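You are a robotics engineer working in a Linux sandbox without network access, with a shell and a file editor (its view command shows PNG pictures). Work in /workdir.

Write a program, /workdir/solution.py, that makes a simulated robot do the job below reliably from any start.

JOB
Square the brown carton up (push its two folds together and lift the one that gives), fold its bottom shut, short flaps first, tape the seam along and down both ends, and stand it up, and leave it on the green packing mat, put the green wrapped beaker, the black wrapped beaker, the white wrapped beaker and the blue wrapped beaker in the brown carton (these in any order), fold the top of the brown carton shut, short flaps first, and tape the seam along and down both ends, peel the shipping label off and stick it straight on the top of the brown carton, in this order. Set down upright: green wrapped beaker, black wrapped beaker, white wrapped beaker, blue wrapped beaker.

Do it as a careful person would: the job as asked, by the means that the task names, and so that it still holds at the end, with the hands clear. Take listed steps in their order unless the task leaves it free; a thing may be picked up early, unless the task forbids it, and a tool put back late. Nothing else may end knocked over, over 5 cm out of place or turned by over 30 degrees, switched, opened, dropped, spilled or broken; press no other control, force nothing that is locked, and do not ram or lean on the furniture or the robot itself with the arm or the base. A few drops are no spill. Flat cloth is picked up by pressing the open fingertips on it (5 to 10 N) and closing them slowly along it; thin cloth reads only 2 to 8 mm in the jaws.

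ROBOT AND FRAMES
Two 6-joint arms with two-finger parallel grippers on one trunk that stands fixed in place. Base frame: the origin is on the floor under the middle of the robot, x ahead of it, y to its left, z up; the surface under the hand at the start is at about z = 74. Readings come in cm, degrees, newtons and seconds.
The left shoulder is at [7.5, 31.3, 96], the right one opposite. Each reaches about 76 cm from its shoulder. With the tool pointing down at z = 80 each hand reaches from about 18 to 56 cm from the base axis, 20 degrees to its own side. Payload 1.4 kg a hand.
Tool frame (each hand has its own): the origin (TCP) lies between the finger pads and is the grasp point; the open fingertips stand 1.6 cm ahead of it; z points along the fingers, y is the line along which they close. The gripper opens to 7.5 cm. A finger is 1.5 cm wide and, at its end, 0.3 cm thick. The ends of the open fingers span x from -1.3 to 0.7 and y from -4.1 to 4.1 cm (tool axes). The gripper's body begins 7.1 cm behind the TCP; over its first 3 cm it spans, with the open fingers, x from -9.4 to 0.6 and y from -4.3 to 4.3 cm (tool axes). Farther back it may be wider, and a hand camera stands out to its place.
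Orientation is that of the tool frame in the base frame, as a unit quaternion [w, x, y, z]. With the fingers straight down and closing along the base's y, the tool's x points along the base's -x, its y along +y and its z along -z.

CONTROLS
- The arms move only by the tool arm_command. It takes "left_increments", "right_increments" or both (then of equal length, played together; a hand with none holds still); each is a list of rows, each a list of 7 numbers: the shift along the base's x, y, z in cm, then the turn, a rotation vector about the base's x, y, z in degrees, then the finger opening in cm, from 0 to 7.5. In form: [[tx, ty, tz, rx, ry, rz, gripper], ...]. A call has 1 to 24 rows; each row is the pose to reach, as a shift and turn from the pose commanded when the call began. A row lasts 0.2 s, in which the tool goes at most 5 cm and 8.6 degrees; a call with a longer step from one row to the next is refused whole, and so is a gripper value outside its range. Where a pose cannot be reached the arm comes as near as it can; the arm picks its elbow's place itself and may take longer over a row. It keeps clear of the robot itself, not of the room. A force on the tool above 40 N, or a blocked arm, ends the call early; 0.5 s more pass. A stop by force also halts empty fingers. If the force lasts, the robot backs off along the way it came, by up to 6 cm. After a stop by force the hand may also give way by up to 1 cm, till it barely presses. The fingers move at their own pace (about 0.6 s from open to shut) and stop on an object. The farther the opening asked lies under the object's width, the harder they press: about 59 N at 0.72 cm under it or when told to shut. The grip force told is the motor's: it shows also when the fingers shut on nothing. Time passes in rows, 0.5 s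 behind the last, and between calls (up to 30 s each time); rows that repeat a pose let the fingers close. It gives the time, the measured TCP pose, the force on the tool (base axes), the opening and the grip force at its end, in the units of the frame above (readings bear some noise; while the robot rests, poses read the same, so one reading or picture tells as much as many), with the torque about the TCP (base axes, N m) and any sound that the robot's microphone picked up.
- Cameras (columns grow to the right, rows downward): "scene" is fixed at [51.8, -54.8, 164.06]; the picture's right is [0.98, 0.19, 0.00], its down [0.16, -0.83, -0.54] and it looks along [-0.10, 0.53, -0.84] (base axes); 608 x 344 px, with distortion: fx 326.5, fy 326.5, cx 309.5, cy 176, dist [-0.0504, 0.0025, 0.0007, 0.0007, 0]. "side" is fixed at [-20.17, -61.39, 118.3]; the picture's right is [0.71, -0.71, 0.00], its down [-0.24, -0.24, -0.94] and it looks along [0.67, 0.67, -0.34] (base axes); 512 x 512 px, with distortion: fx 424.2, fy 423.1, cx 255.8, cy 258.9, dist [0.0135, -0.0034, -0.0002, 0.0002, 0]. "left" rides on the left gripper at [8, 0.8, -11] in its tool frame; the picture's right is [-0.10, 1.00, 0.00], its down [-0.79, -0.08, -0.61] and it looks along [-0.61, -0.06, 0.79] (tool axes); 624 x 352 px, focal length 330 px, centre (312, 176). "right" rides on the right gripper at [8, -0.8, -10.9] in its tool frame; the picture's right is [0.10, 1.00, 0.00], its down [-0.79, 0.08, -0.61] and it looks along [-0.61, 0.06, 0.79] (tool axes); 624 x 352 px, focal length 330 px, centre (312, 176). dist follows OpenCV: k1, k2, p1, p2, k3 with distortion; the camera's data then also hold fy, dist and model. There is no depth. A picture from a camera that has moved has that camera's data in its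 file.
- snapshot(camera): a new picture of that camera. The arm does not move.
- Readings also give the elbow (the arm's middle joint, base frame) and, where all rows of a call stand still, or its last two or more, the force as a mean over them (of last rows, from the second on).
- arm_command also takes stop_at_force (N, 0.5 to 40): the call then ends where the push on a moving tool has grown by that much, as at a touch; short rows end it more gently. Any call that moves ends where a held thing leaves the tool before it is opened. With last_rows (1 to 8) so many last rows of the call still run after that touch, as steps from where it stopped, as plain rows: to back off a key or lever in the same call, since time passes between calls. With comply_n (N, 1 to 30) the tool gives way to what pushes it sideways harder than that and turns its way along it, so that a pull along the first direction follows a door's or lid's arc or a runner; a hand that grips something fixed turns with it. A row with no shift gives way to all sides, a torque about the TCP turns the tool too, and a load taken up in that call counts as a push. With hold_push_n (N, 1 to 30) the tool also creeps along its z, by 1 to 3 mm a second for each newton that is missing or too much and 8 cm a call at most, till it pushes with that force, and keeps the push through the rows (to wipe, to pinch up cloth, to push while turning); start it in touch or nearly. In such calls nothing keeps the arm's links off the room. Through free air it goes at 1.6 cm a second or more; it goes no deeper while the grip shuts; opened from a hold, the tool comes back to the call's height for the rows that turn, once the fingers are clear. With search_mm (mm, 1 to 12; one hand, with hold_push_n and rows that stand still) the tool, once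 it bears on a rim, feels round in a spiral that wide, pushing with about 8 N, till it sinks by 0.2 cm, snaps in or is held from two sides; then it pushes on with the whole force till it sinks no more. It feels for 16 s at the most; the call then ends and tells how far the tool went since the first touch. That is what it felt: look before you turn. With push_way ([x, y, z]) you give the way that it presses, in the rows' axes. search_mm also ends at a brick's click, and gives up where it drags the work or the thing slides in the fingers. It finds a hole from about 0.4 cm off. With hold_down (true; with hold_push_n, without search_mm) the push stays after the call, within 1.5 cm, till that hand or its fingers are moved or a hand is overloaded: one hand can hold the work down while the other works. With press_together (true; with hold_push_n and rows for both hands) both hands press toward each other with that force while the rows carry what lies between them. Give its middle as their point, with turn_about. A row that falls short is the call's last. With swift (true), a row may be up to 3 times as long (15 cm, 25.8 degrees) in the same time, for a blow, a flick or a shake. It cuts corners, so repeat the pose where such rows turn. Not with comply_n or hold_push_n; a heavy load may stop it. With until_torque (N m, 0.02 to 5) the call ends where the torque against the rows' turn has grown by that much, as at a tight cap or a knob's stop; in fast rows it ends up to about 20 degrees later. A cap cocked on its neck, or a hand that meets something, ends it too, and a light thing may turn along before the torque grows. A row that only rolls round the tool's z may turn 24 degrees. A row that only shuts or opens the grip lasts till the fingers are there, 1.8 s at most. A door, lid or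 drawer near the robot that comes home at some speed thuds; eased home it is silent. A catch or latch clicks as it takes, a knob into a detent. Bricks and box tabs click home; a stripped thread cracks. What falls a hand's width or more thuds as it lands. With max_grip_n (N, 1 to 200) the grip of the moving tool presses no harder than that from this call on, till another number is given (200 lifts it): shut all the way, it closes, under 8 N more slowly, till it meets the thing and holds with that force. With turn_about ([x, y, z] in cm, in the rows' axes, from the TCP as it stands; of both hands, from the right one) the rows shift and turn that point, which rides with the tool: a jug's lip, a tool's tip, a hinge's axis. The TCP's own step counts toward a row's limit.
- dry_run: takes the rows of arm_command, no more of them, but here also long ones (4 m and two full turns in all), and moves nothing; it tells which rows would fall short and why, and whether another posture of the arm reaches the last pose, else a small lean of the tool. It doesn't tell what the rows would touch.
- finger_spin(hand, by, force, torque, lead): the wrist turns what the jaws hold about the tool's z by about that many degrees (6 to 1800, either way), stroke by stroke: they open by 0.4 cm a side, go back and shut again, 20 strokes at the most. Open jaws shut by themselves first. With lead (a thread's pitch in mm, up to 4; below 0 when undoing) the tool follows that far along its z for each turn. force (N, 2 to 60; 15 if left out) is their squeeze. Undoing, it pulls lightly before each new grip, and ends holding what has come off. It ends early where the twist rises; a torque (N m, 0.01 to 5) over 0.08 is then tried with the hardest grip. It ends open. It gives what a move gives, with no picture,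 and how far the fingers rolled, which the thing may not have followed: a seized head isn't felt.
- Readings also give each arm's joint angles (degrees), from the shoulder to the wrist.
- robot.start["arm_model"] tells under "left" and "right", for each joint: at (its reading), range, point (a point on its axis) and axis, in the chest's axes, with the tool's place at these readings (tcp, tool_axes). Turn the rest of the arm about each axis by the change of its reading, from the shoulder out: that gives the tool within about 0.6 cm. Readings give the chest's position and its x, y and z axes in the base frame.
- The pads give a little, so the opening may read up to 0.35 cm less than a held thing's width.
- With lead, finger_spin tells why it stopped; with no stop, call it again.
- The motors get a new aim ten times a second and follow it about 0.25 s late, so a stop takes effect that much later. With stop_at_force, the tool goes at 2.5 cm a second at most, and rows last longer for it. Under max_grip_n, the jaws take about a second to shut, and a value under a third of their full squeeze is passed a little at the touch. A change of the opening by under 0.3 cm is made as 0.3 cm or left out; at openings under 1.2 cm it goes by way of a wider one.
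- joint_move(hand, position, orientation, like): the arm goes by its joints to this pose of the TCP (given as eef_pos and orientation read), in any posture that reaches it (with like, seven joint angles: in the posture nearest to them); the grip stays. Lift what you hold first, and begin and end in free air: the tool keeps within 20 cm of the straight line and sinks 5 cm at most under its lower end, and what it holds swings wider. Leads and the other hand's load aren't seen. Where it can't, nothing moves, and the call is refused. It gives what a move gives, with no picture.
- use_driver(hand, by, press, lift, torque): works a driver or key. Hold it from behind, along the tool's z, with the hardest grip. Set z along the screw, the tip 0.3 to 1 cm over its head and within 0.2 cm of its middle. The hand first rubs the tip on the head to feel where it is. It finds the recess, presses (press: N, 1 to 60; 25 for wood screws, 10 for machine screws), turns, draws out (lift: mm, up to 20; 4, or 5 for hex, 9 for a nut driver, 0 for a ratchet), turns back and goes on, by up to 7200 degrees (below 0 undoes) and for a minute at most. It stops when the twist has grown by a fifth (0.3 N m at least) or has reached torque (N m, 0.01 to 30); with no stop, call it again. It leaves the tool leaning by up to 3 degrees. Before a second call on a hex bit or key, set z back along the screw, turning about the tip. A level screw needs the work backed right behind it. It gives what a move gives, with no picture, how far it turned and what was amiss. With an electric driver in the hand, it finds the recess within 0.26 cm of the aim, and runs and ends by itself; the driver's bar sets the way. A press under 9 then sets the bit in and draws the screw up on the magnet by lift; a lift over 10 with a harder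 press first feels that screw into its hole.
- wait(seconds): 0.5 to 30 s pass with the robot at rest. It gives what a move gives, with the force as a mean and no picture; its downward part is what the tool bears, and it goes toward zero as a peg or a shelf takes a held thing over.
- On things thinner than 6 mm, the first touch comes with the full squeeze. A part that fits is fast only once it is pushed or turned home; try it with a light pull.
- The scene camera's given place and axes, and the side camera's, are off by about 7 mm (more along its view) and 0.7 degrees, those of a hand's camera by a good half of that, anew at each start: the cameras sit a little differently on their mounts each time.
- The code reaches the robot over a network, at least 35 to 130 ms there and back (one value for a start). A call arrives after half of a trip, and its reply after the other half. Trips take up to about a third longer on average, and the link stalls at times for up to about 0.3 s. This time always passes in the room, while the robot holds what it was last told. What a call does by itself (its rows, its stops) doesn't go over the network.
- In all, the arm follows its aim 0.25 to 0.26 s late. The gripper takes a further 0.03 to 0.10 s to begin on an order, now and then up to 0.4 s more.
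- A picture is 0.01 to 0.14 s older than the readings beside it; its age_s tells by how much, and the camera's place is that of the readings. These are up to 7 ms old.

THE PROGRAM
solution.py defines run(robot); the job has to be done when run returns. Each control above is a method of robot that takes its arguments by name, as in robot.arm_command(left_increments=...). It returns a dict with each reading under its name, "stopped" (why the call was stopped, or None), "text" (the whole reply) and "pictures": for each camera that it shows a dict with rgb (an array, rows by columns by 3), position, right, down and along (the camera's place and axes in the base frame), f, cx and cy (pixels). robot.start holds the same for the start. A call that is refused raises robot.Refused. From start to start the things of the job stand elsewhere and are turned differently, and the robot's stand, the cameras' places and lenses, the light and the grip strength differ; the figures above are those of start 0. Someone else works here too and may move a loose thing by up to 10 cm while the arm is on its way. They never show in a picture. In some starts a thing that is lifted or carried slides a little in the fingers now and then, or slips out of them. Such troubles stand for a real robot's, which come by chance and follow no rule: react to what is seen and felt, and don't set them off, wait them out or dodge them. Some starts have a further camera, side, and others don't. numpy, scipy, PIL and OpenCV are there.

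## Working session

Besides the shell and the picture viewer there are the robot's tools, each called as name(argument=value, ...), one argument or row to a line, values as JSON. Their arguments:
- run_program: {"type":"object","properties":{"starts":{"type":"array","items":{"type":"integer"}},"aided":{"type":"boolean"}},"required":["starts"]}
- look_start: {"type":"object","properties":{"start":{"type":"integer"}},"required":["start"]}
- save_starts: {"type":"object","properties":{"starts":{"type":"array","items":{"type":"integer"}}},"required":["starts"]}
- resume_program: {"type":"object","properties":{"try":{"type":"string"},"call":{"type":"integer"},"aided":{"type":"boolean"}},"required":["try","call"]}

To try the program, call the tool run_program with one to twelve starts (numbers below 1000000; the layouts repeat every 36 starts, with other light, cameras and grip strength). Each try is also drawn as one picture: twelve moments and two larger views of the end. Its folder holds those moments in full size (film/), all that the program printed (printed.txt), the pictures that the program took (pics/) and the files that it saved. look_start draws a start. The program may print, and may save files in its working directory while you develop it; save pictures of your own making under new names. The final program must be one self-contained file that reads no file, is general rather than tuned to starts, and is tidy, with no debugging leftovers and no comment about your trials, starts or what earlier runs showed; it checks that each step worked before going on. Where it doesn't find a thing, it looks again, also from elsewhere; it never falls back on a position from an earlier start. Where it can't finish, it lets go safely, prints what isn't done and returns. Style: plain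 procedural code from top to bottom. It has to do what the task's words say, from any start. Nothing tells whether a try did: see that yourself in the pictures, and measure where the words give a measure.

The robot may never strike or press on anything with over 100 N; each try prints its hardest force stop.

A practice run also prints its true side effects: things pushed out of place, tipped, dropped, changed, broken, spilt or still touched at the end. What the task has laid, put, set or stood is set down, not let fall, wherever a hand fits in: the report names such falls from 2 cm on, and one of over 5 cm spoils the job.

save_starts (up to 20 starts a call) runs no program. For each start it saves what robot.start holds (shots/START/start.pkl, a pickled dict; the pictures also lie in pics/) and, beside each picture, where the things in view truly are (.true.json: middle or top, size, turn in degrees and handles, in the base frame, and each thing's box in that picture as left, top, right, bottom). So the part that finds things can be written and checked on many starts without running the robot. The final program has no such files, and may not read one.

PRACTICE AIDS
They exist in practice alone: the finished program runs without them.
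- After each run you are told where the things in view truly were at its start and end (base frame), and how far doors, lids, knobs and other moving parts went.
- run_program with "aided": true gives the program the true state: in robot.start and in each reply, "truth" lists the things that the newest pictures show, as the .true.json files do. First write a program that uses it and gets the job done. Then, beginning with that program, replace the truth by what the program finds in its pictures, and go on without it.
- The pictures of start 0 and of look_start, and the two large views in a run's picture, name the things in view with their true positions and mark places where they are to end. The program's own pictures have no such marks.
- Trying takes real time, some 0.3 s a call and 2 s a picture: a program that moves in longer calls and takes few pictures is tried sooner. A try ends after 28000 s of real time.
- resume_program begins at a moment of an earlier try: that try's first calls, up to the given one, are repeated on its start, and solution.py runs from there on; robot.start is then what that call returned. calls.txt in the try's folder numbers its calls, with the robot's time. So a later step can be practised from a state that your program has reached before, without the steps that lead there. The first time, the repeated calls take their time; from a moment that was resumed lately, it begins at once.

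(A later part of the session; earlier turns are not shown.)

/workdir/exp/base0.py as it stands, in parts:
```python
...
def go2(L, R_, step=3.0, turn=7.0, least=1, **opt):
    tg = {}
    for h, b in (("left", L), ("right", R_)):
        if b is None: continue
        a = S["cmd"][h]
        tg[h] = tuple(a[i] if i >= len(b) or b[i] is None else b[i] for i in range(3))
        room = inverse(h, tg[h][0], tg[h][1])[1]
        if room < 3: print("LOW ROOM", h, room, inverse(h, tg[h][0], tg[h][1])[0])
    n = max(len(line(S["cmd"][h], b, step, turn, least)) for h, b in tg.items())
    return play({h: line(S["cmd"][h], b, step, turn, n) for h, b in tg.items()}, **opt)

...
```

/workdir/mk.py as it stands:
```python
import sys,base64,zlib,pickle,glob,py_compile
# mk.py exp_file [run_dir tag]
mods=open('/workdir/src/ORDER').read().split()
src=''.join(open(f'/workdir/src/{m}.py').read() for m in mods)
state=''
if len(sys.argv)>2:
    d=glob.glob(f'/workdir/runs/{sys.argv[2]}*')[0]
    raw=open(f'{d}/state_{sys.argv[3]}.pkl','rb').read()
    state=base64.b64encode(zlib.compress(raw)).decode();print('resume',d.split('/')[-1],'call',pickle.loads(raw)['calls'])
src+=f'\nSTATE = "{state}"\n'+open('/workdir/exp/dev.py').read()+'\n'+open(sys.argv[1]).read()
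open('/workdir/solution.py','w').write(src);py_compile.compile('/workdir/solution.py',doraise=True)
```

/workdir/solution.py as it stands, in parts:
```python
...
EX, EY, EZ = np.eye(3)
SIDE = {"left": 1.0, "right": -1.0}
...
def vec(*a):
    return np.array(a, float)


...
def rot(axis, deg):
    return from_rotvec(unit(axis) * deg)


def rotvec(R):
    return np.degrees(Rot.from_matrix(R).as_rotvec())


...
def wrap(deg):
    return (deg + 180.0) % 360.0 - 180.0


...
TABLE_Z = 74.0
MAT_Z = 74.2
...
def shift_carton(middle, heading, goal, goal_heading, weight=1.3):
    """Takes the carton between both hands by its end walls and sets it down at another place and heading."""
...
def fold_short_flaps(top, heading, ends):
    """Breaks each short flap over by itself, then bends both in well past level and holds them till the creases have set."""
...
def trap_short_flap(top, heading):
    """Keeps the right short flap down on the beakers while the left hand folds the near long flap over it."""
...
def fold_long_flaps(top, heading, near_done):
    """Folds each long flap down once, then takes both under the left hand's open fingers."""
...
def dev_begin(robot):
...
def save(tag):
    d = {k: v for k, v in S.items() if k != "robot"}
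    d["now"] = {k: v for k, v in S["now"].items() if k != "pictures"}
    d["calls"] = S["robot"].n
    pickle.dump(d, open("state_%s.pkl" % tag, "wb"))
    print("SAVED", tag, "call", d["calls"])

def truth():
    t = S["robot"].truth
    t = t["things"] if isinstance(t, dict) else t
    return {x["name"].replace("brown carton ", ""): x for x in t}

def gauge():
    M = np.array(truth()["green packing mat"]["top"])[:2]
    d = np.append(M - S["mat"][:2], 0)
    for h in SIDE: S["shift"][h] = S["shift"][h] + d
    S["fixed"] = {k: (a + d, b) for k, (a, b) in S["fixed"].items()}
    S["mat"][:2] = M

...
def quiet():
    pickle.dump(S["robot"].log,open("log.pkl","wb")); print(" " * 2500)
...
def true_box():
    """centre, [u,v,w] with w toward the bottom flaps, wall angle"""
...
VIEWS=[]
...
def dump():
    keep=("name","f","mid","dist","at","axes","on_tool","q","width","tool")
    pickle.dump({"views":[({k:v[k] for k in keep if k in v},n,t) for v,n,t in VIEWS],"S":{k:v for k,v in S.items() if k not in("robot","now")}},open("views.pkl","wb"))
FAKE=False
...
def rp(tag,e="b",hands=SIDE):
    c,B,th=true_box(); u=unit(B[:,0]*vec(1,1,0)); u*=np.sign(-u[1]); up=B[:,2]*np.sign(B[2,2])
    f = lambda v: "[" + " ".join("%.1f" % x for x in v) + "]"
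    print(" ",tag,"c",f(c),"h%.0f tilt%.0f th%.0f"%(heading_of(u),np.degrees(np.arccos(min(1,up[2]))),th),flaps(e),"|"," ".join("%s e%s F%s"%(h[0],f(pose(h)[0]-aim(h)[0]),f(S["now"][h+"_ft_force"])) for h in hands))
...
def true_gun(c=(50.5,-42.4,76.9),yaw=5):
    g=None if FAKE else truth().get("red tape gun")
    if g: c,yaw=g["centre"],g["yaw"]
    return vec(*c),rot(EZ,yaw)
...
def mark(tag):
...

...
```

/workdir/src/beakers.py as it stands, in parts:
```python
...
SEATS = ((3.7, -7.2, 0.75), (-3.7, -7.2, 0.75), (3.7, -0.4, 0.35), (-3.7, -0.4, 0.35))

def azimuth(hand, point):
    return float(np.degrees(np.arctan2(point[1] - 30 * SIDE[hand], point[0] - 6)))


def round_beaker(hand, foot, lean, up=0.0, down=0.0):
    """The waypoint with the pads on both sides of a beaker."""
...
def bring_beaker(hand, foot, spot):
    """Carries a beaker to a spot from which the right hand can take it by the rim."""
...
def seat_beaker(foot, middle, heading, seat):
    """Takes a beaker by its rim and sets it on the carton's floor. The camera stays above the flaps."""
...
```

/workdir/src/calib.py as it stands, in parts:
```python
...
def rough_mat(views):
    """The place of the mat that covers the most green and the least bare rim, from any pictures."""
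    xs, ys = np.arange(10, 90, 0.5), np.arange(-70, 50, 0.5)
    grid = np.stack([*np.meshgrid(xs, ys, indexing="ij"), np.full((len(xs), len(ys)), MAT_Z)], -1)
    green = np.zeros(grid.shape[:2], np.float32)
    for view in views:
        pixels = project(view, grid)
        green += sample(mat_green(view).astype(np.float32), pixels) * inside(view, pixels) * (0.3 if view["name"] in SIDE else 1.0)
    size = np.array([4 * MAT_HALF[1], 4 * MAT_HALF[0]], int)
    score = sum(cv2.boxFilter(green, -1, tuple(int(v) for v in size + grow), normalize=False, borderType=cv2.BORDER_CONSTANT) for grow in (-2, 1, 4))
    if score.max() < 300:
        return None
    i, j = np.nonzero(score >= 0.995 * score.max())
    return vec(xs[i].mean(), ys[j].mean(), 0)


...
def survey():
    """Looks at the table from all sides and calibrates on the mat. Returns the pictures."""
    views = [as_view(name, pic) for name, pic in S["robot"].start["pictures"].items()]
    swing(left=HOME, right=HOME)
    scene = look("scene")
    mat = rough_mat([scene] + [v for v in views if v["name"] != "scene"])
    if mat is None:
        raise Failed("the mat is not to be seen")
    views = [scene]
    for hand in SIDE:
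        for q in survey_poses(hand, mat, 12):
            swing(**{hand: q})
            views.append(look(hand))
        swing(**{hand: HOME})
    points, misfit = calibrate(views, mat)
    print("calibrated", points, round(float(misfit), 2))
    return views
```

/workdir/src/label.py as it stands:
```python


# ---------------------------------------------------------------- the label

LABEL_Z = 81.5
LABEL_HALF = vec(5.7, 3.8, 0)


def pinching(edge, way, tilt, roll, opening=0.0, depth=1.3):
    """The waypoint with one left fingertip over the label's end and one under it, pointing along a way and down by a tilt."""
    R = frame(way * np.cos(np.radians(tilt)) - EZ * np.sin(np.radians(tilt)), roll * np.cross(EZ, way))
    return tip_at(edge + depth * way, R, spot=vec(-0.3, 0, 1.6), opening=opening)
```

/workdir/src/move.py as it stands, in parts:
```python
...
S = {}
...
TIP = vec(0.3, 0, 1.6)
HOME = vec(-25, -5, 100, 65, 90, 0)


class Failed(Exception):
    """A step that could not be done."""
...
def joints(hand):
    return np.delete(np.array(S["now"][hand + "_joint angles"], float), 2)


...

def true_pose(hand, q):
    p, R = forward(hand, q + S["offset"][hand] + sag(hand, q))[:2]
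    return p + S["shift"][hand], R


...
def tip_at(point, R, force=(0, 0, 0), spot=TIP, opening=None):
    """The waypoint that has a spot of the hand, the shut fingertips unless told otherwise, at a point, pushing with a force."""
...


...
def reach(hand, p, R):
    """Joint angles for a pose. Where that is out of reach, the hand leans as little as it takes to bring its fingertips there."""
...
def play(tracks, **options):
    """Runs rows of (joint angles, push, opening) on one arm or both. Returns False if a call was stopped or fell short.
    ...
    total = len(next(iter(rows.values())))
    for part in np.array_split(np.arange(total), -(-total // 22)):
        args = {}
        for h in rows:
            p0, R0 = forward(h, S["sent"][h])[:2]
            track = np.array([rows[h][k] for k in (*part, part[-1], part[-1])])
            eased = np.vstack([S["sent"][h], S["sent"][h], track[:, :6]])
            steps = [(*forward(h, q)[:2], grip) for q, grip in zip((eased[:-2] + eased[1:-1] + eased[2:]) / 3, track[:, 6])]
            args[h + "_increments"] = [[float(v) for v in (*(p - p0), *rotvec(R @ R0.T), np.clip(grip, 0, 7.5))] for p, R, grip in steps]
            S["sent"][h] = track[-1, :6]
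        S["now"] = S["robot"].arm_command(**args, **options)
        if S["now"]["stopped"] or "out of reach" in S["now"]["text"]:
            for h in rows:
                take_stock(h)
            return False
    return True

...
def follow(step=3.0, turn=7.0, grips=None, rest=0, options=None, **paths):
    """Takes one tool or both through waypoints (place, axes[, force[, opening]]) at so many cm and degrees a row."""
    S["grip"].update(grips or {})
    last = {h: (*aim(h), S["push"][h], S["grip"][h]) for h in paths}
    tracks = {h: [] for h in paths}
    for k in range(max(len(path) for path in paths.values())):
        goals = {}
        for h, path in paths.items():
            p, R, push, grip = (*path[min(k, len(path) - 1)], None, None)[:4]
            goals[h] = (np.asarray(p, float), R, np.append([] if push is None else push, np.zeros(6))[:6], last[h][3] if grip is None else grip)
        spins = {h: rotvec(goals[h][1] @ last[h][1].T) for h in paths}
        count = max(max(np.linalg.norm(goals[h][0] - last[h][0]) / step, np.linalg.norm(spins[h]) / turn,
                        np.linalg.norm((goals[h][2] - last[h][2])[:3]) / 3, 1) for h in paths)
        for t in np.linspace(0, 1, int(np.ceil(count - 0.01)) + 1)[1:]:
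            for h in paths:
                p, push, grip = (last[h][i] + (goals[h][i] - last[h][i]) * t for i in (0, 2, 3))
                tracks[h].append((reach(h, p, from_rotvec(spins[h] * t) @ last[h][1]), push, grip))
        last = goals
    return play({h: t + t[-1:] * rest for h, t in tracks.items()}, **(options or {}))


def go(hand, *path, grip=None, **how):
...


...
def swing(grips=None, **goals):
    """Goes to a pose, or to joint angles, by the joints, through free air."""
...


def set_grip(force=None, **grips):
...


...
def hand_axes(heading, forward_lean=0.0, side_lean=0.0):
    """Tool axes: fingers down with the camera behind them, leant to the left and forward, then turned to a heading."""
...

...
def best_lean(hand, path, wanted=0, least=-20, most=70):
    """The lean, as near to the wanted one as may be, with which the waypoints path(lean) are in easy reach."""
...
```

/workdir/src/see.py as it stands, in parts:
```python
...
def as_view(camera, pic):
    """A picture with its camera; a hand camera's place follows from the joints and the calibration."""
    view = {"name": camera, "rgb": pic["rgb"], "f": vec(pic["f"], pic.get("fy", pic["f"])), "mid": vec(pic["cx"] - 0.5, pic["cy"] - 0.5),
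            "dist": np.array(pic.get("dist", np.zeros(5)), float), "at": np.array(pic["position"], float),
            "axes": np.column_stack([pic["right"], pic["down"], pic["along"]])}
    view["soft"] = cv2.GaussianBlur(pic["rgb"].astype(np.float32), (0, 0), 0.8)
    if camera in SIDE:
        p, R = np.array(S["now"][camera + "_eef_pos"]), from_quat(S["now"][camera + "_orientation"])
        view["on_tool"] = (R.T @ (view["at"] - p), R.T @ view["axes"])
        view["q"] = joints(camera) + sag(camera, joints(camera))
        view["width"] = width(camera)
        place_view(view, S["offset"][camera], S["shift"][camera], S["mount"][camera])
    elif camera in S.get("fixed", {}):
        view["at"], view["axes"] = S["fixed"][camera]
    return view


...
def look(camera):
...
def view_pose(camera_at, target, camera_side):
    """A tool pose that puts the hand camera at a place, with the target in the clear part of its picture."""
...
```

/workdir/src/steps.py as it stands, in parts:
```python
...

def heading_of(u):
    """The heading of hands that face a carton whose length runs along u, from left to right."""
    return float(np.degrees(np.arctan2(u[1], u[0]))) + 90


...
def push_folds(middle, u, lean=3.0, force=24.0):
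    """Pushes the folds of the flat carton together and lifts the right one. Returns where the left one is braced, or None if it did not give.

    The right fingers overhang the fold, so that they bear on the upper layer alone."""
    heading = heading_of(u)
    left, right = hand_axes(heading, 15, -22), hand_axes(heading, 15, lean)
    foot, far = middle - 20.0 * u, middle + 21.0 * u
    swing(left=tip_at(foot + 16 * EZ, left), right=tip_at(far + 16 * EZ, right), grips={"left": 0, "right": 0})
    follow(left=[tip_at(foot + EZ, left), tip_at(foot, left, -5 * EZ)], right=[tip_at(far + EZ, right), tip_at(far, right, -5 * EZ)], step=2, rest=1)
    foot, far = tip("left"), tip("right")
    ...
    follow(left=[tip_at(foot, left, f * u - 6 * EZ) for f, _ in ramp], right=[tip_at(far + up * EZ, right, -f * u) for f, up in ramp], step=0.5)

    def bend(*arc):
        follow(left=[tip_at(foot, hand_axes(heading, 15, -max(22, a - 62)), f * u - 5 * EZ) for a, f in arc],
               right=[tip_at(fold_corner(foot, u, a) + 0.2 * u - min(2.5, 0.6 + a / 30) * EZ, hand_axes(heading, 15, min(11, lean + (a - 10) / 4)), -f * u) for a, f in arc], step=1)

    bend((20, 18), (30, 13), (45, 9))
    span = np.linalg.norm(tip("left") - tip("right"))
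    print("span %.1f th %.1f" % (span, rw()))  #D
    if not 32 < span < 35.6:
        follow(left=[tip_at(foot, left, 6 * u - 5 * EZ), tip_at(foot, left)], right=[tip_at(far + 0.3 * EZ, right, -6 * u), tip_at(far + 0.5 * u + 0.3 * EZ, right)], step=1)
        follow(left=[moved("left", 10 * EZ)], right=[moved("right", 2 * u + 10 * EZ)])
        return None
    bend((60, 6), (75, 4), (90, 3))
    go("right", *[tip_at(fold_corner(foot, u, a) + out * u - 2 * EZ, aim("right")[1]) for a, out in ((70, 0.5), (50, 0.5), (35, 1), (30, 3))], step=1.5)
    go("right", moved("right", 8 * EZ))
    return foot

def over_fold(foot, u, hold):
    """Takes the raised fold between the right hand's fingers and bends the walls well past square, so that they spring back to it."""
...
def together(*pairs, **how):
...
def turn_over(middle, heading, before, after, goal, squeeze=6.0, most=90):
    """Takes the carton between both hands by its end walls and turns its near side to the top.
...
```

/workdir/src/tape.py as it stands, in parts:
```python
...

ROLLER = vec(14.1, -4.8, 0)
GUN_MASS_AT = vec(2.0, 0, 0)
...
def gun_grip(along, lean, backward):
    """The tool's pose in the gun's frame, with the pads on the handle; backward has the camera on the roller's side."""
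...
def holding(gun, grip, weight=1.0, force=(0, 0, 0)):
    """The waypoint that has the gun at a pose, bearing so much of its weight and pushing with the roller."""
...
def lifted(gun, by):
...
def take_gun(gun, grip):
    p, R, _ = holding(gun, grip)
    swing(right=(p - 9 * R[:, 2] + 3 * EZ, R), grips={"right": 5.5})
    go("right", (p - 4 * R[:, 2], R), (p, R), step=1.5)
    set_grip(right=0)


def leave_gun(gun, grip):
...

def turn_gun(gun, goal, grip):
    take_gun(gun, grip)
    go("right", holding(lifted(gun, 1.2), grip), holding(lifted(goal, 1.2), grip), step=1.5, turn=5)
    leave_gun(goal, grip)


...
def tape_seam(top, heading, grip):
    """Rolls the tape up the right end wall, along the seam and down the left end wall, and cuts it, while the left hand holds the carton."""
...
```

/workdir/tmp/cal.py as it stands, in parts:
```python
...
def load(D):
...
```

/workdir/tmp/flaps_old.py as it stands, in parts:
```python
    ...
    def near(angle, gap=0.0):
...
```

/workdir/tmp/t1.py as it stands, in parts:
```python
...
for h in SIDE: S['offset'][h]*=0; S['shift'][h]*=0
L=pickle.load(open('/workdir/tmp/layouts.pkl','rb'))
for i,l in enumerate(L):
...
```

View /workdir/tmp/m.png

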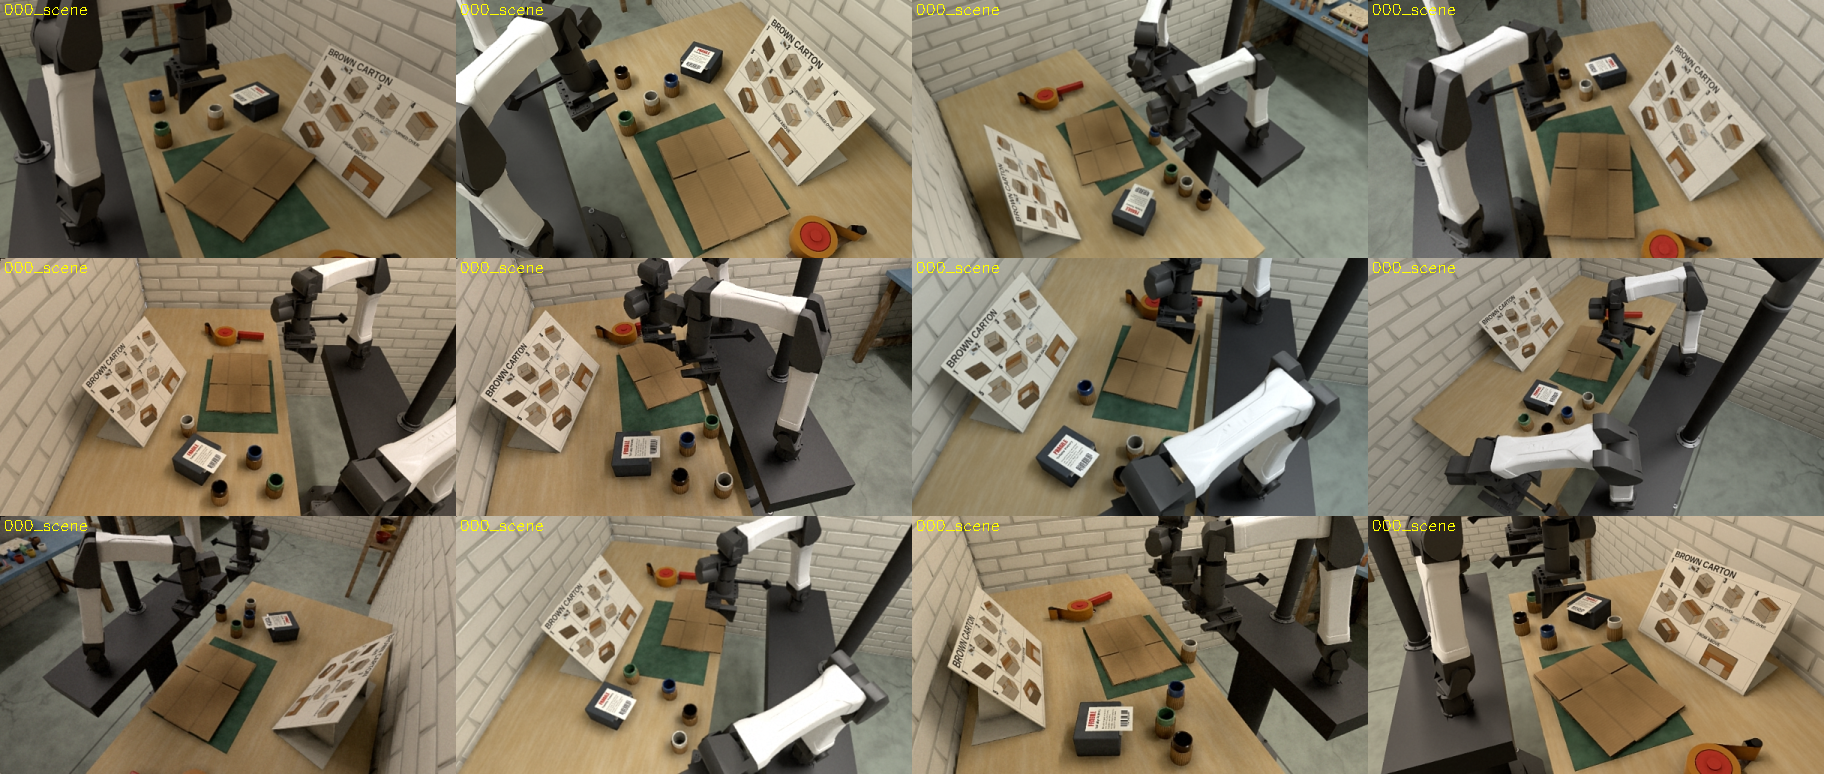

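```bash
cd /workdir; df -h . | tail -1; du -sh runs; cat >> src/see.py <<'E'


def azimuth(hand, point):
    return float(np.degrees(np.arctan2(point[1] - 30 * SIDE[hand], point[0] - 6)))


def vantage(hand, target, swerve=0.0, distance=42.0):
    """A pose from which a hand camera looks down at a target, with the hand above all that stands on the table."""
    def at_slope(slope):
        way = rot(EZ, azimuth(hand, target) + swerve) @ rot(EY, slope) @ EX
        return view_pose(target - max(distance, (106 - target[2]) / -way[2]) * way, target, way * vec(-1, -1, 0))
    return at_slope(best_lean(hand, lambda slope: [at_slope(slope)], 56, 32, 80))


def inspect(target, hands=SIDE, swerve=0.0, distance=42.0):
    """Pictures of a place from one hand after the other."""
    views = []
    for hand in hands:
        swing(**{**{h: HOME for h in hands}, hand: vantage(hand, target, swerve, distance)}, grips={hand: 0})
        views.append(look(hand))
    return views
E
python3 - <<'E'
p='src/beakers.py'; s=open(p).read()
s=s.replace('''def azimuth(hand, point):
    return float(np.degrees(np.arctan2(point[1] - 30 * SIDE[hand], point[0] - 6)))


''','')
open(p,'w').write(s)
p='src/calib.py'; s=open(p).read()
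s=s.replace('''    swing(left=HOME, right=HOME)
    scene = look("scene")
''','''    swing(left=HOME, right=HOME)
    swing(left=ASIDE, right=ASIDE)
    scene = look("scene")
    swing(left=HOME, right=HOME)
''')
s=s.replace('''    print("calibrated", points, round(float(misfit), 2))''','''    print("calibrated", points, round(float(misfit), 2), mat, S["mat"])  #D''')
open(p,'w').write(s)
p='src/move.py'; s=open(p).read()
s=s.replace("HOME = vec(-25, -5, 100, 65, 90, 0)","HOME = vec(-25, -5, 100, 65, 90, 0)\nASIDE = vec(-75, -5, 100, 65, 90, 0)")
open(p,'w').write(s)
p='src/steps.py'; s=open(p).read()
s=s.replace('''def heading_of(u):''','''def drag_flat(middle, heading, goal):
    """Presses both hands on the flat carton and slides it toward a goal, and by up to 45 degrees toward lying straight."""
    turn = np.clip(-heading, -45, 45)

    def spot(hand, t):
        return middle + (goal - middle) * t + 0.9 * EZ + rot(EZ, turn * (t - 0.5)) @ vec(0, 9.5 * SIDE[hand], 0)

    def waypoint(hand, t, lean, up=0.0, down=0.0):
        ahead = spot(hand, t + 0.1) - spot(hand, t)
        return tip_at(spot(hand, t) + up * EZ, hand_axes(0, lean, -SIDE[hand] * 18), down * (0.3 * ahead / (np.linalg.norm(ahead) + 0.05) - EZ))

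    lean = {h: best_lean(h, lambda a: [waypoint(h, t, a) for t in (0, 1)], 12, most=56) for h in SIDE}

    def both(t, *how):
        return {h: waypoint(h, t, lean[h], *how) for h in SIDE}

    swing(**both(0, 16), grips={"left": 0, "right": 0})
    together(both(0, 1.5))
    together(both(0), *[both(t, 0, 6) for t in np.linspace(0, 1, 5)], both(1), both(1, 1.5), step=1)
    together(both(1, 16))


def heading_of(u):''')
open(p,'w').write(s)
E
cat >> src/label.py <<'E'


def peel_label(middle, heading):
    """Pinches the end that stands out of the feeder and lifts the label off."""
    way = rot(EZ, heading) @ EX
    edge = middle - LABEL_HALF[0] * way

    def waypoint(ahead, up, tilt, opening):
        return pinching(edge + ahead * way + up * EZ, way, tilt, opening)

    tilt = best_lean("left", lambda a: [waypoint(0, 0, a, 3), waypoint(-3, 1, a, 3)], 28, 24, 52)
    swing(left=waypoint(-3, 12, tilt + 10, 3), grips={"left": 3})
    go("left", waypoint(-3.5, 2, tilt, 3), waypoint(-2.5, 0, tilt, 3), waypoint(0, 0, tilt, 3), step=1.2)
    set_grip(20, left=0)
    go("left", waypoint(0, 1, tilt, 0), waypoint(0.5, 5, tilt, 0), waypoint(0.5, 8, tilt, 0), step=0.7)
    go("left", waypoint(0, 18, max(tilt, 40), 0))


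def stick_label(top, heading):
    """Lays the label on the far half of the top, its free end first, and smooths it down with the right fingertips."""
    way, across = rot(EZ, heading) @ -EY, rot(EZ, heading) @ EX
    middle = top + 3 * across + 0.5 * way

    def laying(ahead, up, opening=0.0):
        return pinching(middle + ahead * way + up * EZ, way, 28, opening, 0)

    def pressing(ahead, aside, up, force=0.0, lean=26):
        return tip_at(middle + ahead * way + aside * across + up * EZ, hand_axes(heading - 20, lean, 18), -force * EZ)

    lean = best_lean("right", lambda a: [pressing(u, 2.5, 0, 0, a) for u in (-5, 5)], 26, 18, 50)
    swing(left=laying(-2, 14))
    go("left", laying(-2, 8), rest=3)
    go("left", laying(-2, 6), laying(-3.4, 3.5), laying(-4.2, 1), step=0.6)
    mark("laid")  #D
    swing(right=pressing(6, 0, 12, 0, lean), grips={"right": 0})
    go("right", *[pressing(*w, lean) for w in ((4, 0, 1.5, 0), (4, 0, 0, 0), (4, 0, 0, 6), (1, 0, 0, 6))], step=1.2)
    go("left", laying(-4.2, 1.5, 1.5), laying(-7, 2, 1.5), step=0.6)
    go("left", laying(-13, 9, 1.5))
    swing(left=HOME)
    strokes = ((-5.2, 0, 0, 5), (-5.2, 0, 0, 0), (-5.2, 0, 1, 0))
    for aside in (-2.6, 2.6):
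        strokes += ((4.2, aside, 1, 0), (4.2, aside, 0, 0), (4.2, aside, 0, 5), (-5.2, aside, 0, 5), (-5.2, aside, 0, 0), (-5.2, aside, 1, 0))
    go("right", *[pressing(*w, lean) for w in strokes], step=1.2)
    go("right", pressing(0, 0, 14, 0, lean))
E
python3 - <<'E'
p='/workdir/src/label.py'; s=open(p).read()
s=s.replace("def pinching(edge, way, tilt, roll, opening=0.0, depth=1.3):","def pinching(edge, way, tilt, opening=0.0, depth=1.3):").replace("roll * np.cross(EZ, way)","np.cross(EZ, way)")
open(p,'w').write(s)
E
cat > src/job.py <<'E'


# ---------------------------------------------------------------- the job

WORK_HEADING = 48.0
CARRY_GRIP = gun_grip(-5.5, 12, False)
TAPING_GRIP = gun_grip(-5.0, 20, True)


def choose_places():
    """Spots on the mat that both arms reach."""
    x, y = S["mat"][:2]
    S["place"] = {"flat": vec(np.clip(44, x - 6, x + 4), y - 4, MAT_Z),
                  "turn": vec(np.clip(43, x - 6.8, x + 5), np.clip(-9, y - 4, y + 7), MAT_Z),
                  "work": vec(np.clip(43, x - 6.5, x + 3.5), np.clip(-9, y - 4, y + 7), MAT_Z),
                  "fill": vec(np.clip(43, x - 7, x + 5), np.clip(-17 - max(0, x - 48), y - 10, y + 4), MAT_Z)}


def free_spot(candidates, others):
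    """The first of these spots that lies clear of other beakers and of the label feeder, or else the clearest."""
    feeder = S["label"][0] + 2.6 * rot(EZ, S["label"][1]) @ EX
    return max(candidates, key=lambda p: min([9.0, np.hypot(*(p - feeder)[:2]) - 6] + [np.hypot(*(p - b)[:2]) for b in others]))


def carry_beaker(foot, spot):
    hand = "left" if foot[1] > -8 else "right"
    foot = find_beaker(hand, foot)
    bring_beaker(hand, foot, spot)
    swing(**{hand: HOME})


def make_room():
    """Moves beakers that stand where the hands have to work."""
    x, y = S["mat"][:2]
    beakers = S["beakers"]
    for k in np.argsort([b[1] for b in beakers]):
        if beakers[k][1] < y + 25.5 and beakers[k][0] < S["place"]["flat"][0] + 13:
            spots = [vec(a, b, TABLE_Z) for a in np.arange(max(29, x - 13), 58, 2) for b in np.arange(y + 28, y + 54, 2) if 27 < np.hypot(a - 6, b - 30) < 55]
            spot = free_spot(sorted(spots, key=lambda p: np.linalg.norm(p - beakers[k])), beakers[:k] + beakers[k + 1:])
            carry_beaker(beakers[k], spot)
            beakers[k] = spot


def square_up():
    goal = S["place"]["flat"]
    middle, heading = find_flat()
    leans = [3.0, 0.0, 6.0, 0.0]
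    for _ in range(10):
        if abs(heading) > 6 or np.linalg.norm(middle - goal) > 2:
            drag_flat(middle, heading, goal)
        else:
            u = rot(EZ, heading) @ -EY
            foot = push_folds(middle, u, leans.pop(0))
            if foot is not None:
                over_fold(foot, u, 25)
                return find_carton("lying", foot + 11.6 * u, heading)
            if not leans:
                break
        middle, heading = find_flat()
    raise Failed("the carton did not open")


def place_carton(shape, at, goal, goal_heading, height, weight=1.3, slack=2.0):
    """Brings the carton to a place and heading, unless it is there already."""
    for _ in range(3):
        if np.hypot(*(at[0] - goal)[:2]) < slack and abs(at[1] - goal_heading) < 6:
            break
        shift_carton(at[0] + height * EZ, at[1], goal + height * EZ, goal_heading, weight)
        at = find_carton(shape, goal, goal_heading)
    return at


def quarter_turn(at, before, after, shape, offset=0.0, squeeze=6.0):
    goal = S["place"]["turn"]
    turn_over(at[0] + offset * rot(EZ, at[1]) @ EX + before * EZ, at[1], before, after, goal, squeeze)
    return find_carton(shape, goal, 0.0)


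def park_gun():
    """Turns the gun on the table so that the right hand can take it with its camera over the roller."""
    grip = vec(43, S["place"]["work"][1] - 39, GUN_Z)
    axes = rot(EZ, azimuth("right", grip) + 81)
    S["gun"] = (grip - axes @ CARRY_GRIP[0], axes)
    turn_gun(S["gun home"], S["gun"], CARRY_GRIP)


def close_and_tape(at, height, near_done):
    gun = find_gun(S["gun"][0])
    swing(right=HOME)
    fold_long_flaps(at[0] + height * EZ, at[1], near_done)
    save("held%d" % near_done)  #D
    take_gun(gun, TAPING_GRIP)
    go("right", holding(lifted(gun, 2), TAPING_GRIP), holding(lifted(gun, 12), TAPING_GRIP), step=1.5, rest=3)
    tape_seam(at[0] + (height + 0.17) * EZ, at[1], TAPING_GRIP)
    above = holding(lifted(S["gun"], 14), TAPING_GRIP)
    play({"right": [(reach("right", *above[:2]), above[2], 0)]})
    go("right", holding(lifted(S["gun"], 3), TAPING_GRIP))
    leave_gun(S["gun"], TAPING_GRIP)


def fill(at):
    x = max(35, S["mat"][0] - 14)
    beakers = find_beakers()
    for seat in SEATS:
        spots = [vec(x + a, at[0][1] + 21 + b, TABLE_Z) for a, b in ((0, 0), (2, -1), (-1, 2), (4, 0), (-2, -1))]
        beakers.sort(key=lambda b: np.linalg.norm(b - spots[0]))
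        foot = beakers.pop(0)
        spot = free_spot(spots, beakers)
        carry_beaker(foot, spot)
        seat_beaker(find_beaker("right", spot), *at, seat)
        look("right")  #D
        swing(right=HOME)


def stage_survey():
    survey()
    choose_places()
    S["label"] = find_label()
    S["beakers"] = find_beakers()
    S["gun home"] = find_gun(vec(S["mat"][0] + 6, S["mat"][1] - 36, GUN_Z))


def stage_square():
    make_room()
    S["at"] = square_up()


def stage_stand():
    S["at"] = quarter_turn(S["at"], 7.85, 12.6, "bottom open")
    S["gun home"] = find_gun(S["gun home"][0])
    park_gun()


def stage_bottom_flaps():
    at = place_carton("bottom open", S["at"], S["place"]["turn"], 0, 12.6, slack=3)
    fold_short_flaps(at[0] + 17.7 * EZ, at[1], (135, 135))
    at = find_carton("bottom half", *at)
    S["at"] = place_carton("bottom half", at, S["place"]["work"], WORK_HEADING, 12.6)


def stage_bottom_tape():
    close_and_tape(S["at"], 17.7, False)
    S["at"] = find_carton("bottom shut", *S["at"])


def stage_upright():
    at = place_carton("bottom shut", S["at"], S["place"]["turn"], 0, 12.6, slack=3)
    at = quarter_turn(at, 12.6, 7.85, "on its side")
    at = quarter_turn(at, 7.85, 8.3, "top open", -3, 7)
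    S["at"] = place_carton("top open", at, S["place"]["fill"], 0, 7.3)


def stage_fill():
    fill(S["at"])
    S["at"] = find_carton("top open", *S["at"])


def stage_top_flaps():
    at = S["at"]
    fold_short_flaps(at[0] + 10.35 * EZ, at[1], (135, 100))
    trap_short_flap(at[0] + 10.35 * EZ, at[1])
    at = find_carton("top half", *at)
    S["at"] = place_carton("top half", at, S["place"]["work"], WORK_HEADING + 2, 7.3, 4.5)


def stage_top_tape():
    close_and_tape(S["at"], 10.35, True)
    turn_gun(find_gun(S["gun"][0]), S["gun home"], CARRY_GRIP)
    S["at"] = find_carton("shut", *S["at"])


def stage_label():
    at = S["at"]
    swing(right=HOME)
    peel_label(*find_label())
    stick_label(at[0] + 10.52 * EZ, at[1])
    at = find_carton("shut", *at)
    x, y = S["mat"][:2]
    place_carton("shut", at, vec(np.clip(43, x - 5, x + 4), np.clip(-12, y - 6, y + 7), MAT_Z), 0, 6, 4.5)
    swing(left=HOME, right=HOME)


STAGES = (stage_survey, stage_square, stage_stand, stage_bottom_flaps, stage_bottom_tape, stage_upright, stage_fill, stage_top_flaps, stage_top_tape, stage_label)
E
sed -i 's/^ROLLER = /GUN_Z = 76.9\nROLLER = /' src/tape.py; sed -i 's/    set_grip(right=0)$/    set_grip(200, right=0)/' src/tape.py
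cat > src/find.py <<'E'


def find_flat():
    views = inspect(vec(*S["mat"][:2], MAT_Z) - 4 * EY, distance=48)
    return stub("flat", views)


def find_carton(shape, near, heading):
    views = inspect(vec(near[0], near[1], 82))
    return stub(shape, views, near, heading)


def find_beakers():
    views = sum((inspect(vec(S["mat"][0] + a, S["mat"][1] + b, 78), ["left"], distance=46) for a, b in ((-3, 20), (-2, 40), (12, 28))), [])
    swing(left=HOME)
    return stub("beakers", views)


def find_beaker(hand, near):
    views = inspect(vec(near[0], near[1], 79), [hand], distance=32)
    return stub("beaker", views, near)


def find_gun(near):
    views = inspect(near, ["right"])
    return stub("gun", views, near)


def find_label():
    views = inspect(vec(S["mat"][0] + 13, S["mat"][1] + 34, 81), ["left"])
    return stub("label", views)
E
echo "kin const move see calib find steps flaps tape beakers label job" > src/ORDER
cat > exp/all.py <<'E'
FIRST,LAST=0,99
DATA=[]
def true_of(kind,near=None,heading=None):
    T=FAKET if FAKE else truth()
    if kind=="beakers": return [vec(*x["centre"][:2],TABLE_Z) for n,x in T.items() if "beaker" in n]
    if kind=="beaker":
        if FAKE: return near
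        return min([vec(*x["centre"][:2],x["centre"][2]-3.6) for n,x in T.items() if "beaker" in n],key=lambda b:np.linalg.norm(b-near))
    if kind=="gun":
        if FAKE: return S.get("gun",(near,rot(EZ,5)))
        return true_gun()
    if kind=="label": return vec(*T["shipping label"]["centre"]),T["shipping label"]["yaw"]+90
    if FAKE:
        if kind=="flat":
            S["n"]=S.get("n",0)+1
            if S["n"]>1 or "brown carton" not in T: return S["place"]["flat"],0.0
            c=T["brown carton"]; return vec(*c["centre"][:2],MAT_Z)+7.5*rot(EZ,c["yaw"])@EX,c["yaw"]+90
        return vec(near[0],near[1],MAT_Z),heading
    c,B,th=true_box(); return vec(c[0],c[1],MAT_Z),wrap(heading_of(B[:,0]))
def pack(v):
    d={k:v[k] for k in ("name","f","mid","dist","at","axes","on_tool","q","width","tool") if k in v}; d["png"]=cv2.imencode(".png",v["rgb"])[1]; return d
SEEN={}
def stub(kind,views,near=None,heading=None):
    if not FAKE:
        T={}
        for v,n,t in VIEWS[-len(views):]: T.update({x["name"]:x for x in (t["things"] if isinstance(t,dict) else t)} if kind in("beakers",) else {})
        if T: S["robot"].truth=list(T.values())
    out=true_of(kind,near,heading)
    if not FAKE:
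        DATA.append(dict(kind=kind,views=[pack(v) for v in views],near=near,heading=heading,true=out,truth=truth(),mat=S["mat"].copy()))
        if kind not in("beakers","beaker","gun","label"): rp(kind,"b" if "bottom" in kind or kind in("lying","flat") else "t",hands=())
        elif kind=="gun": print("  gun",out[0],round(float(rotvec(out[1])[2])))
        elif kind=="beaker": print("  beaker",out,"moved %.1f"%np.hypot(*(out-near)[:2]))
    return out
def run(robot):
    dev_begin(robot)
    try:
        for k in range(S.get("stage",0),min(LAST+1,len(STAGES))):
            STAGES[k](); S["stage"]=k+1; save("s%d"%(k+1))
            if k==0 and not FAKE:
                pickle.dump({"views":[pack(v) for v,n,t in VIEWS],"S":{a:b for a,b in S.items() if a not in("robot","now")},"start":{a:b for a,b in robot.start["pictures"]["scene"].items() if a!="rgb"}},open("survey.pkl","wb"))
    except Exception as e:
        import traceback; print("FAILED",repr(e),[(f.name,f.lineno) for f in traceback.extract_tb(e.__traceback__)][1:5])
    if not FAKE: pickle.dump(DATA,open("data.pkl","wb"))
    quiet()
E
cat > fake.py <<'E'
# runs solution.py against a robot that just follows the rows (checks reach and crashes only); args = layouts (no state needed)
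import sys,pickle,glob,os,numpy as np,base64,zlib
os.chdir('/workdir/tmp')
shot=pickle.load(open('/workdir/shots/1/start.pkl','rb')); L=pickle.load(open('/workdir/tmp/layouts.pkl','rb'))
code=compile(open('/workdir/solution.py').read(),'solution.py','exec')
for lay in [int(a) for a in sys.argv[1:]] or [None]:
    G={};exec(code,G)
    S0=pickle.loads(zlib.decompress(base64.b64decode(G['STATE']))) if G['STATE'] else {'now':shot,'sent':{h:np.delete(np.array(shot[h+'_joint angles'],float),2) for h in G['SIDE']}}
    class Fake:
        Refused=Exception
        def __init__(s):
            s.now=dict(S0['now']);s.now['text']='time';s.now['pictures']=shot['pictures'];s.now['stopped']=None
            s.q={h:S0['sent'][h].copy() for h in G['SIDE']};s.start=dict(s.now);s.n=0
        def arm_command(s,**kw):
            s.n+=1
            for h in G['SIDE']:
                rows=kw.get(h+'_increments')
                if not rows: continue
                p0,R0=G['forward'](h,s.q[h])[:2];low=(99,0)
                for r in rows:
                    p=p0+r[:3];R=G['from_rotvec'](r[3:6])@R0
                    q,room=G['inverse'](h,p,R);low=min(low,(room,q),key=lambda x:x[0])
                s.q[h]=q
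                if low[0]<0.5: print('   LOW ROOM',where(),h,round(low[0]),low[1].round())
                s.now=dict(s.now);s.now[h+'_joint angles']=list(np.insert(s.q[h],2,0));s.now[h+'_eef_pos']=list(p);s.now[h+'_orientation']=G['to_quat'](R);s.now[h+'_width']=r[6]
            return s.now
        def snapshot(s,camera): return s.now
        def wait(s,seconds): return s.now
    def where():
        import traceback; return '/'.join(f.name for f in traceback.extract_stack() if f.filename=='solution.py' and f.name not in('run','call','play','follow','go','together','swing','reach','rch'))
    _r=G['reach']; bad={}
    def rch(h,p,R):
        q=_r(h,p,R); e=np.linalg.norm(G['rotvec'](G['true_pose'](h,q)[1]@R.T))
        if e>5: k=where()+' '+h[0]; bad[k]=max(bad.get(k,0),round(e))
        return q
    G['reach']=rch
    G['rp']=G['st']=G['rep']=G['quiet']=G['save']=G['dump']=lambda *a,**k:None
    G['FAKET']=L[lay or 1]
    if lay is not None:
        G['survey']=lambda:G['S'].update(mat=np.array([*L[lay]['green packing mat']['top'][:2],0.]))
        G['print']=lambda *a,**k:print(*a,**k) if 'FAILED' in str(a[:1]) else None
    G['FAKE']=True;f=Fake();G['run'](f);print(lay,G['S']['mat'][:2],f.n,'calls; leant:',{k.replace('stage_',''):v for k,v in bad.items()})
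E
sed -i 's/    if not 32 < span < 35.6:/    if not 32 < span < 35.6 and not FAKE:/; s/print("span %.1f th %.1f" % (span, rw()))/print("span %.1f" % span)/' src/steps.py
python3 mk.py exp/all.py && time python3 fake.py 1 11 15 35
```

```text
/dev/vda        252G  2.4G   79G   3% /
823M	runs
1 [42.5 -5. ] 348 calls; leant: {'bottom_flaps/place_carton/shift_carton r': 14, 'upright/place_carton/shift_carton r': 14, 'fill/fill/seat_beaker r': 14, 'top_flaps/place_carton/shift_carton r': 10, 'label/place_carton/shift_carton r': 9}
11 [ 52.5 -25. ] 350 calls; leant: {'stand/park_gun/turn_gun/take_gun r': 13, 'stand/park_gun/turn_gun r': 11, 'bottom_flaps/place_carton/shift_carton r': 12, 'bottom_tape/close_and_tape/fold_long_flaps l': 11, 'bottom_tape/close_and_tape/tape_seam l': 11, 'upright/place_carton/shift_carton r': 12, 'fill/fill/seat_beaker r': 11, 'top_flaps/place_carton/shift_carton r': 9, 'top_tape/close_and_tape/tape_seam l': 5, 'top_tape/turn_gun r': 11, 'top_tape/turn_gun/leave_gun r': 10, 'label/place_carton/shift_carton r': 8}
15 [ 37.5 -15. ] 347 calls; leant: {'bottom_flaps/place_carton/shift_carton r': 13, 'upright/place_carton/shift_carton r': 13, 'fill/fill/seat_beaker r': 12, 'top_flaps/place_carton/shift_carton r': 12, 'label/place_carton/shift_carton r': 10}
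35 [ 42.5 -25. ] 359 calls; leant: {'bottom_flaps/place_carton/shift_carton r': 13, 'bottom_tape/close_and_tape/fold_long_flaps l': 7, 'bottom_tape/close_and_tape/tape_seam l': 8, 'upright/place_carton/shift_carton r': 13, 'fill/fill/seat_beaker r': 8, 'top_flaps/place_carton/shift_carton r': 11, 'label/place_carton/shift_carton r': 10}
real	0m37.552s
user	0m36.587s
sys	0m0.606s
```

```bash
cd /workdir; python3 - <<'E'
p='src/tape.py'; s=open(p).read()
s=s.replace('''def turn_gun(gun, goal, grip):
''','''def turn_gun(gun, goal):
    lean = best_lean("right", lambda a: [holding(g, gun_grip(-5.5, a, False)) for g in (gun, goal)], 12, 12, 40)
    grip = gun_grip(-5.5, lean, False)
''')
open(p,'w').write(s)
p='src/job.py'; s=open(p).read()
s=s.replace("CARRY_GRIP = gun_grip(-5.5, 12, False)\n","").replace(", CARRY_GRIP)",")").replace("CARRY_GRIP[0]","TAPING_GRIP[0]")
open(p,'w').write(s)
p='exp/all.py'; s=open(p).read()
s=s.replace('''        elif kind=="gun": print''','''        if kind in WANT:
            c,B,th=true_box()
            if rot(EZ,out[1])@WANT[kind]@B[:,2]<0.97 or abs(th-90)>12 or abs(wrap(out[1]-heading))>30: raise Failed("truth says not "+kind)
        elif kind=="gun": print''')
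s=s.replace('SEEN={}','WANT={"lying":-EX,"bottom open":EZ,"bottom half":EZ,"bottom shut":EZ,"on its side":EX,"top open":-EZ,"top half":-EZ,"shut":-EZ}')
open(p,'w').write(s)
E
cat > pp.sh <<'E'
#!/bin/bash
# pp.sh N [width] : printed output of the last N runs
for d in $(ls -d /workdir/runs/*/ | sort | tail -$1); do echo "== $(basename $d)"; grep -v '^ *$' $d/printed.txt | grep -v '^SAVED\|^left (\|^right (' | sed 's/; the commanded pose is now the measured one//' | cut -c1-${2:-150}; done
E
chmod +x pp.sh; python3 mk.py exp/all.py && python3 fake.py 4
```

```text
4 [ 52.5 -20. ] 356 calls; leant: {'bottom_flaps/place_carton/shift_carton r': 10, 'bottom_tape/close_and_tape/tape_seam l': 5, 'upright/place_carton/shift_carton r': 10, 'fill/fill/seat_beaker r': 11, 'top_flaps/place_carton/shift_carton r': 10, 'label/peel_label l': 12, 'label/place_carton/shift_carton r': 9}
```

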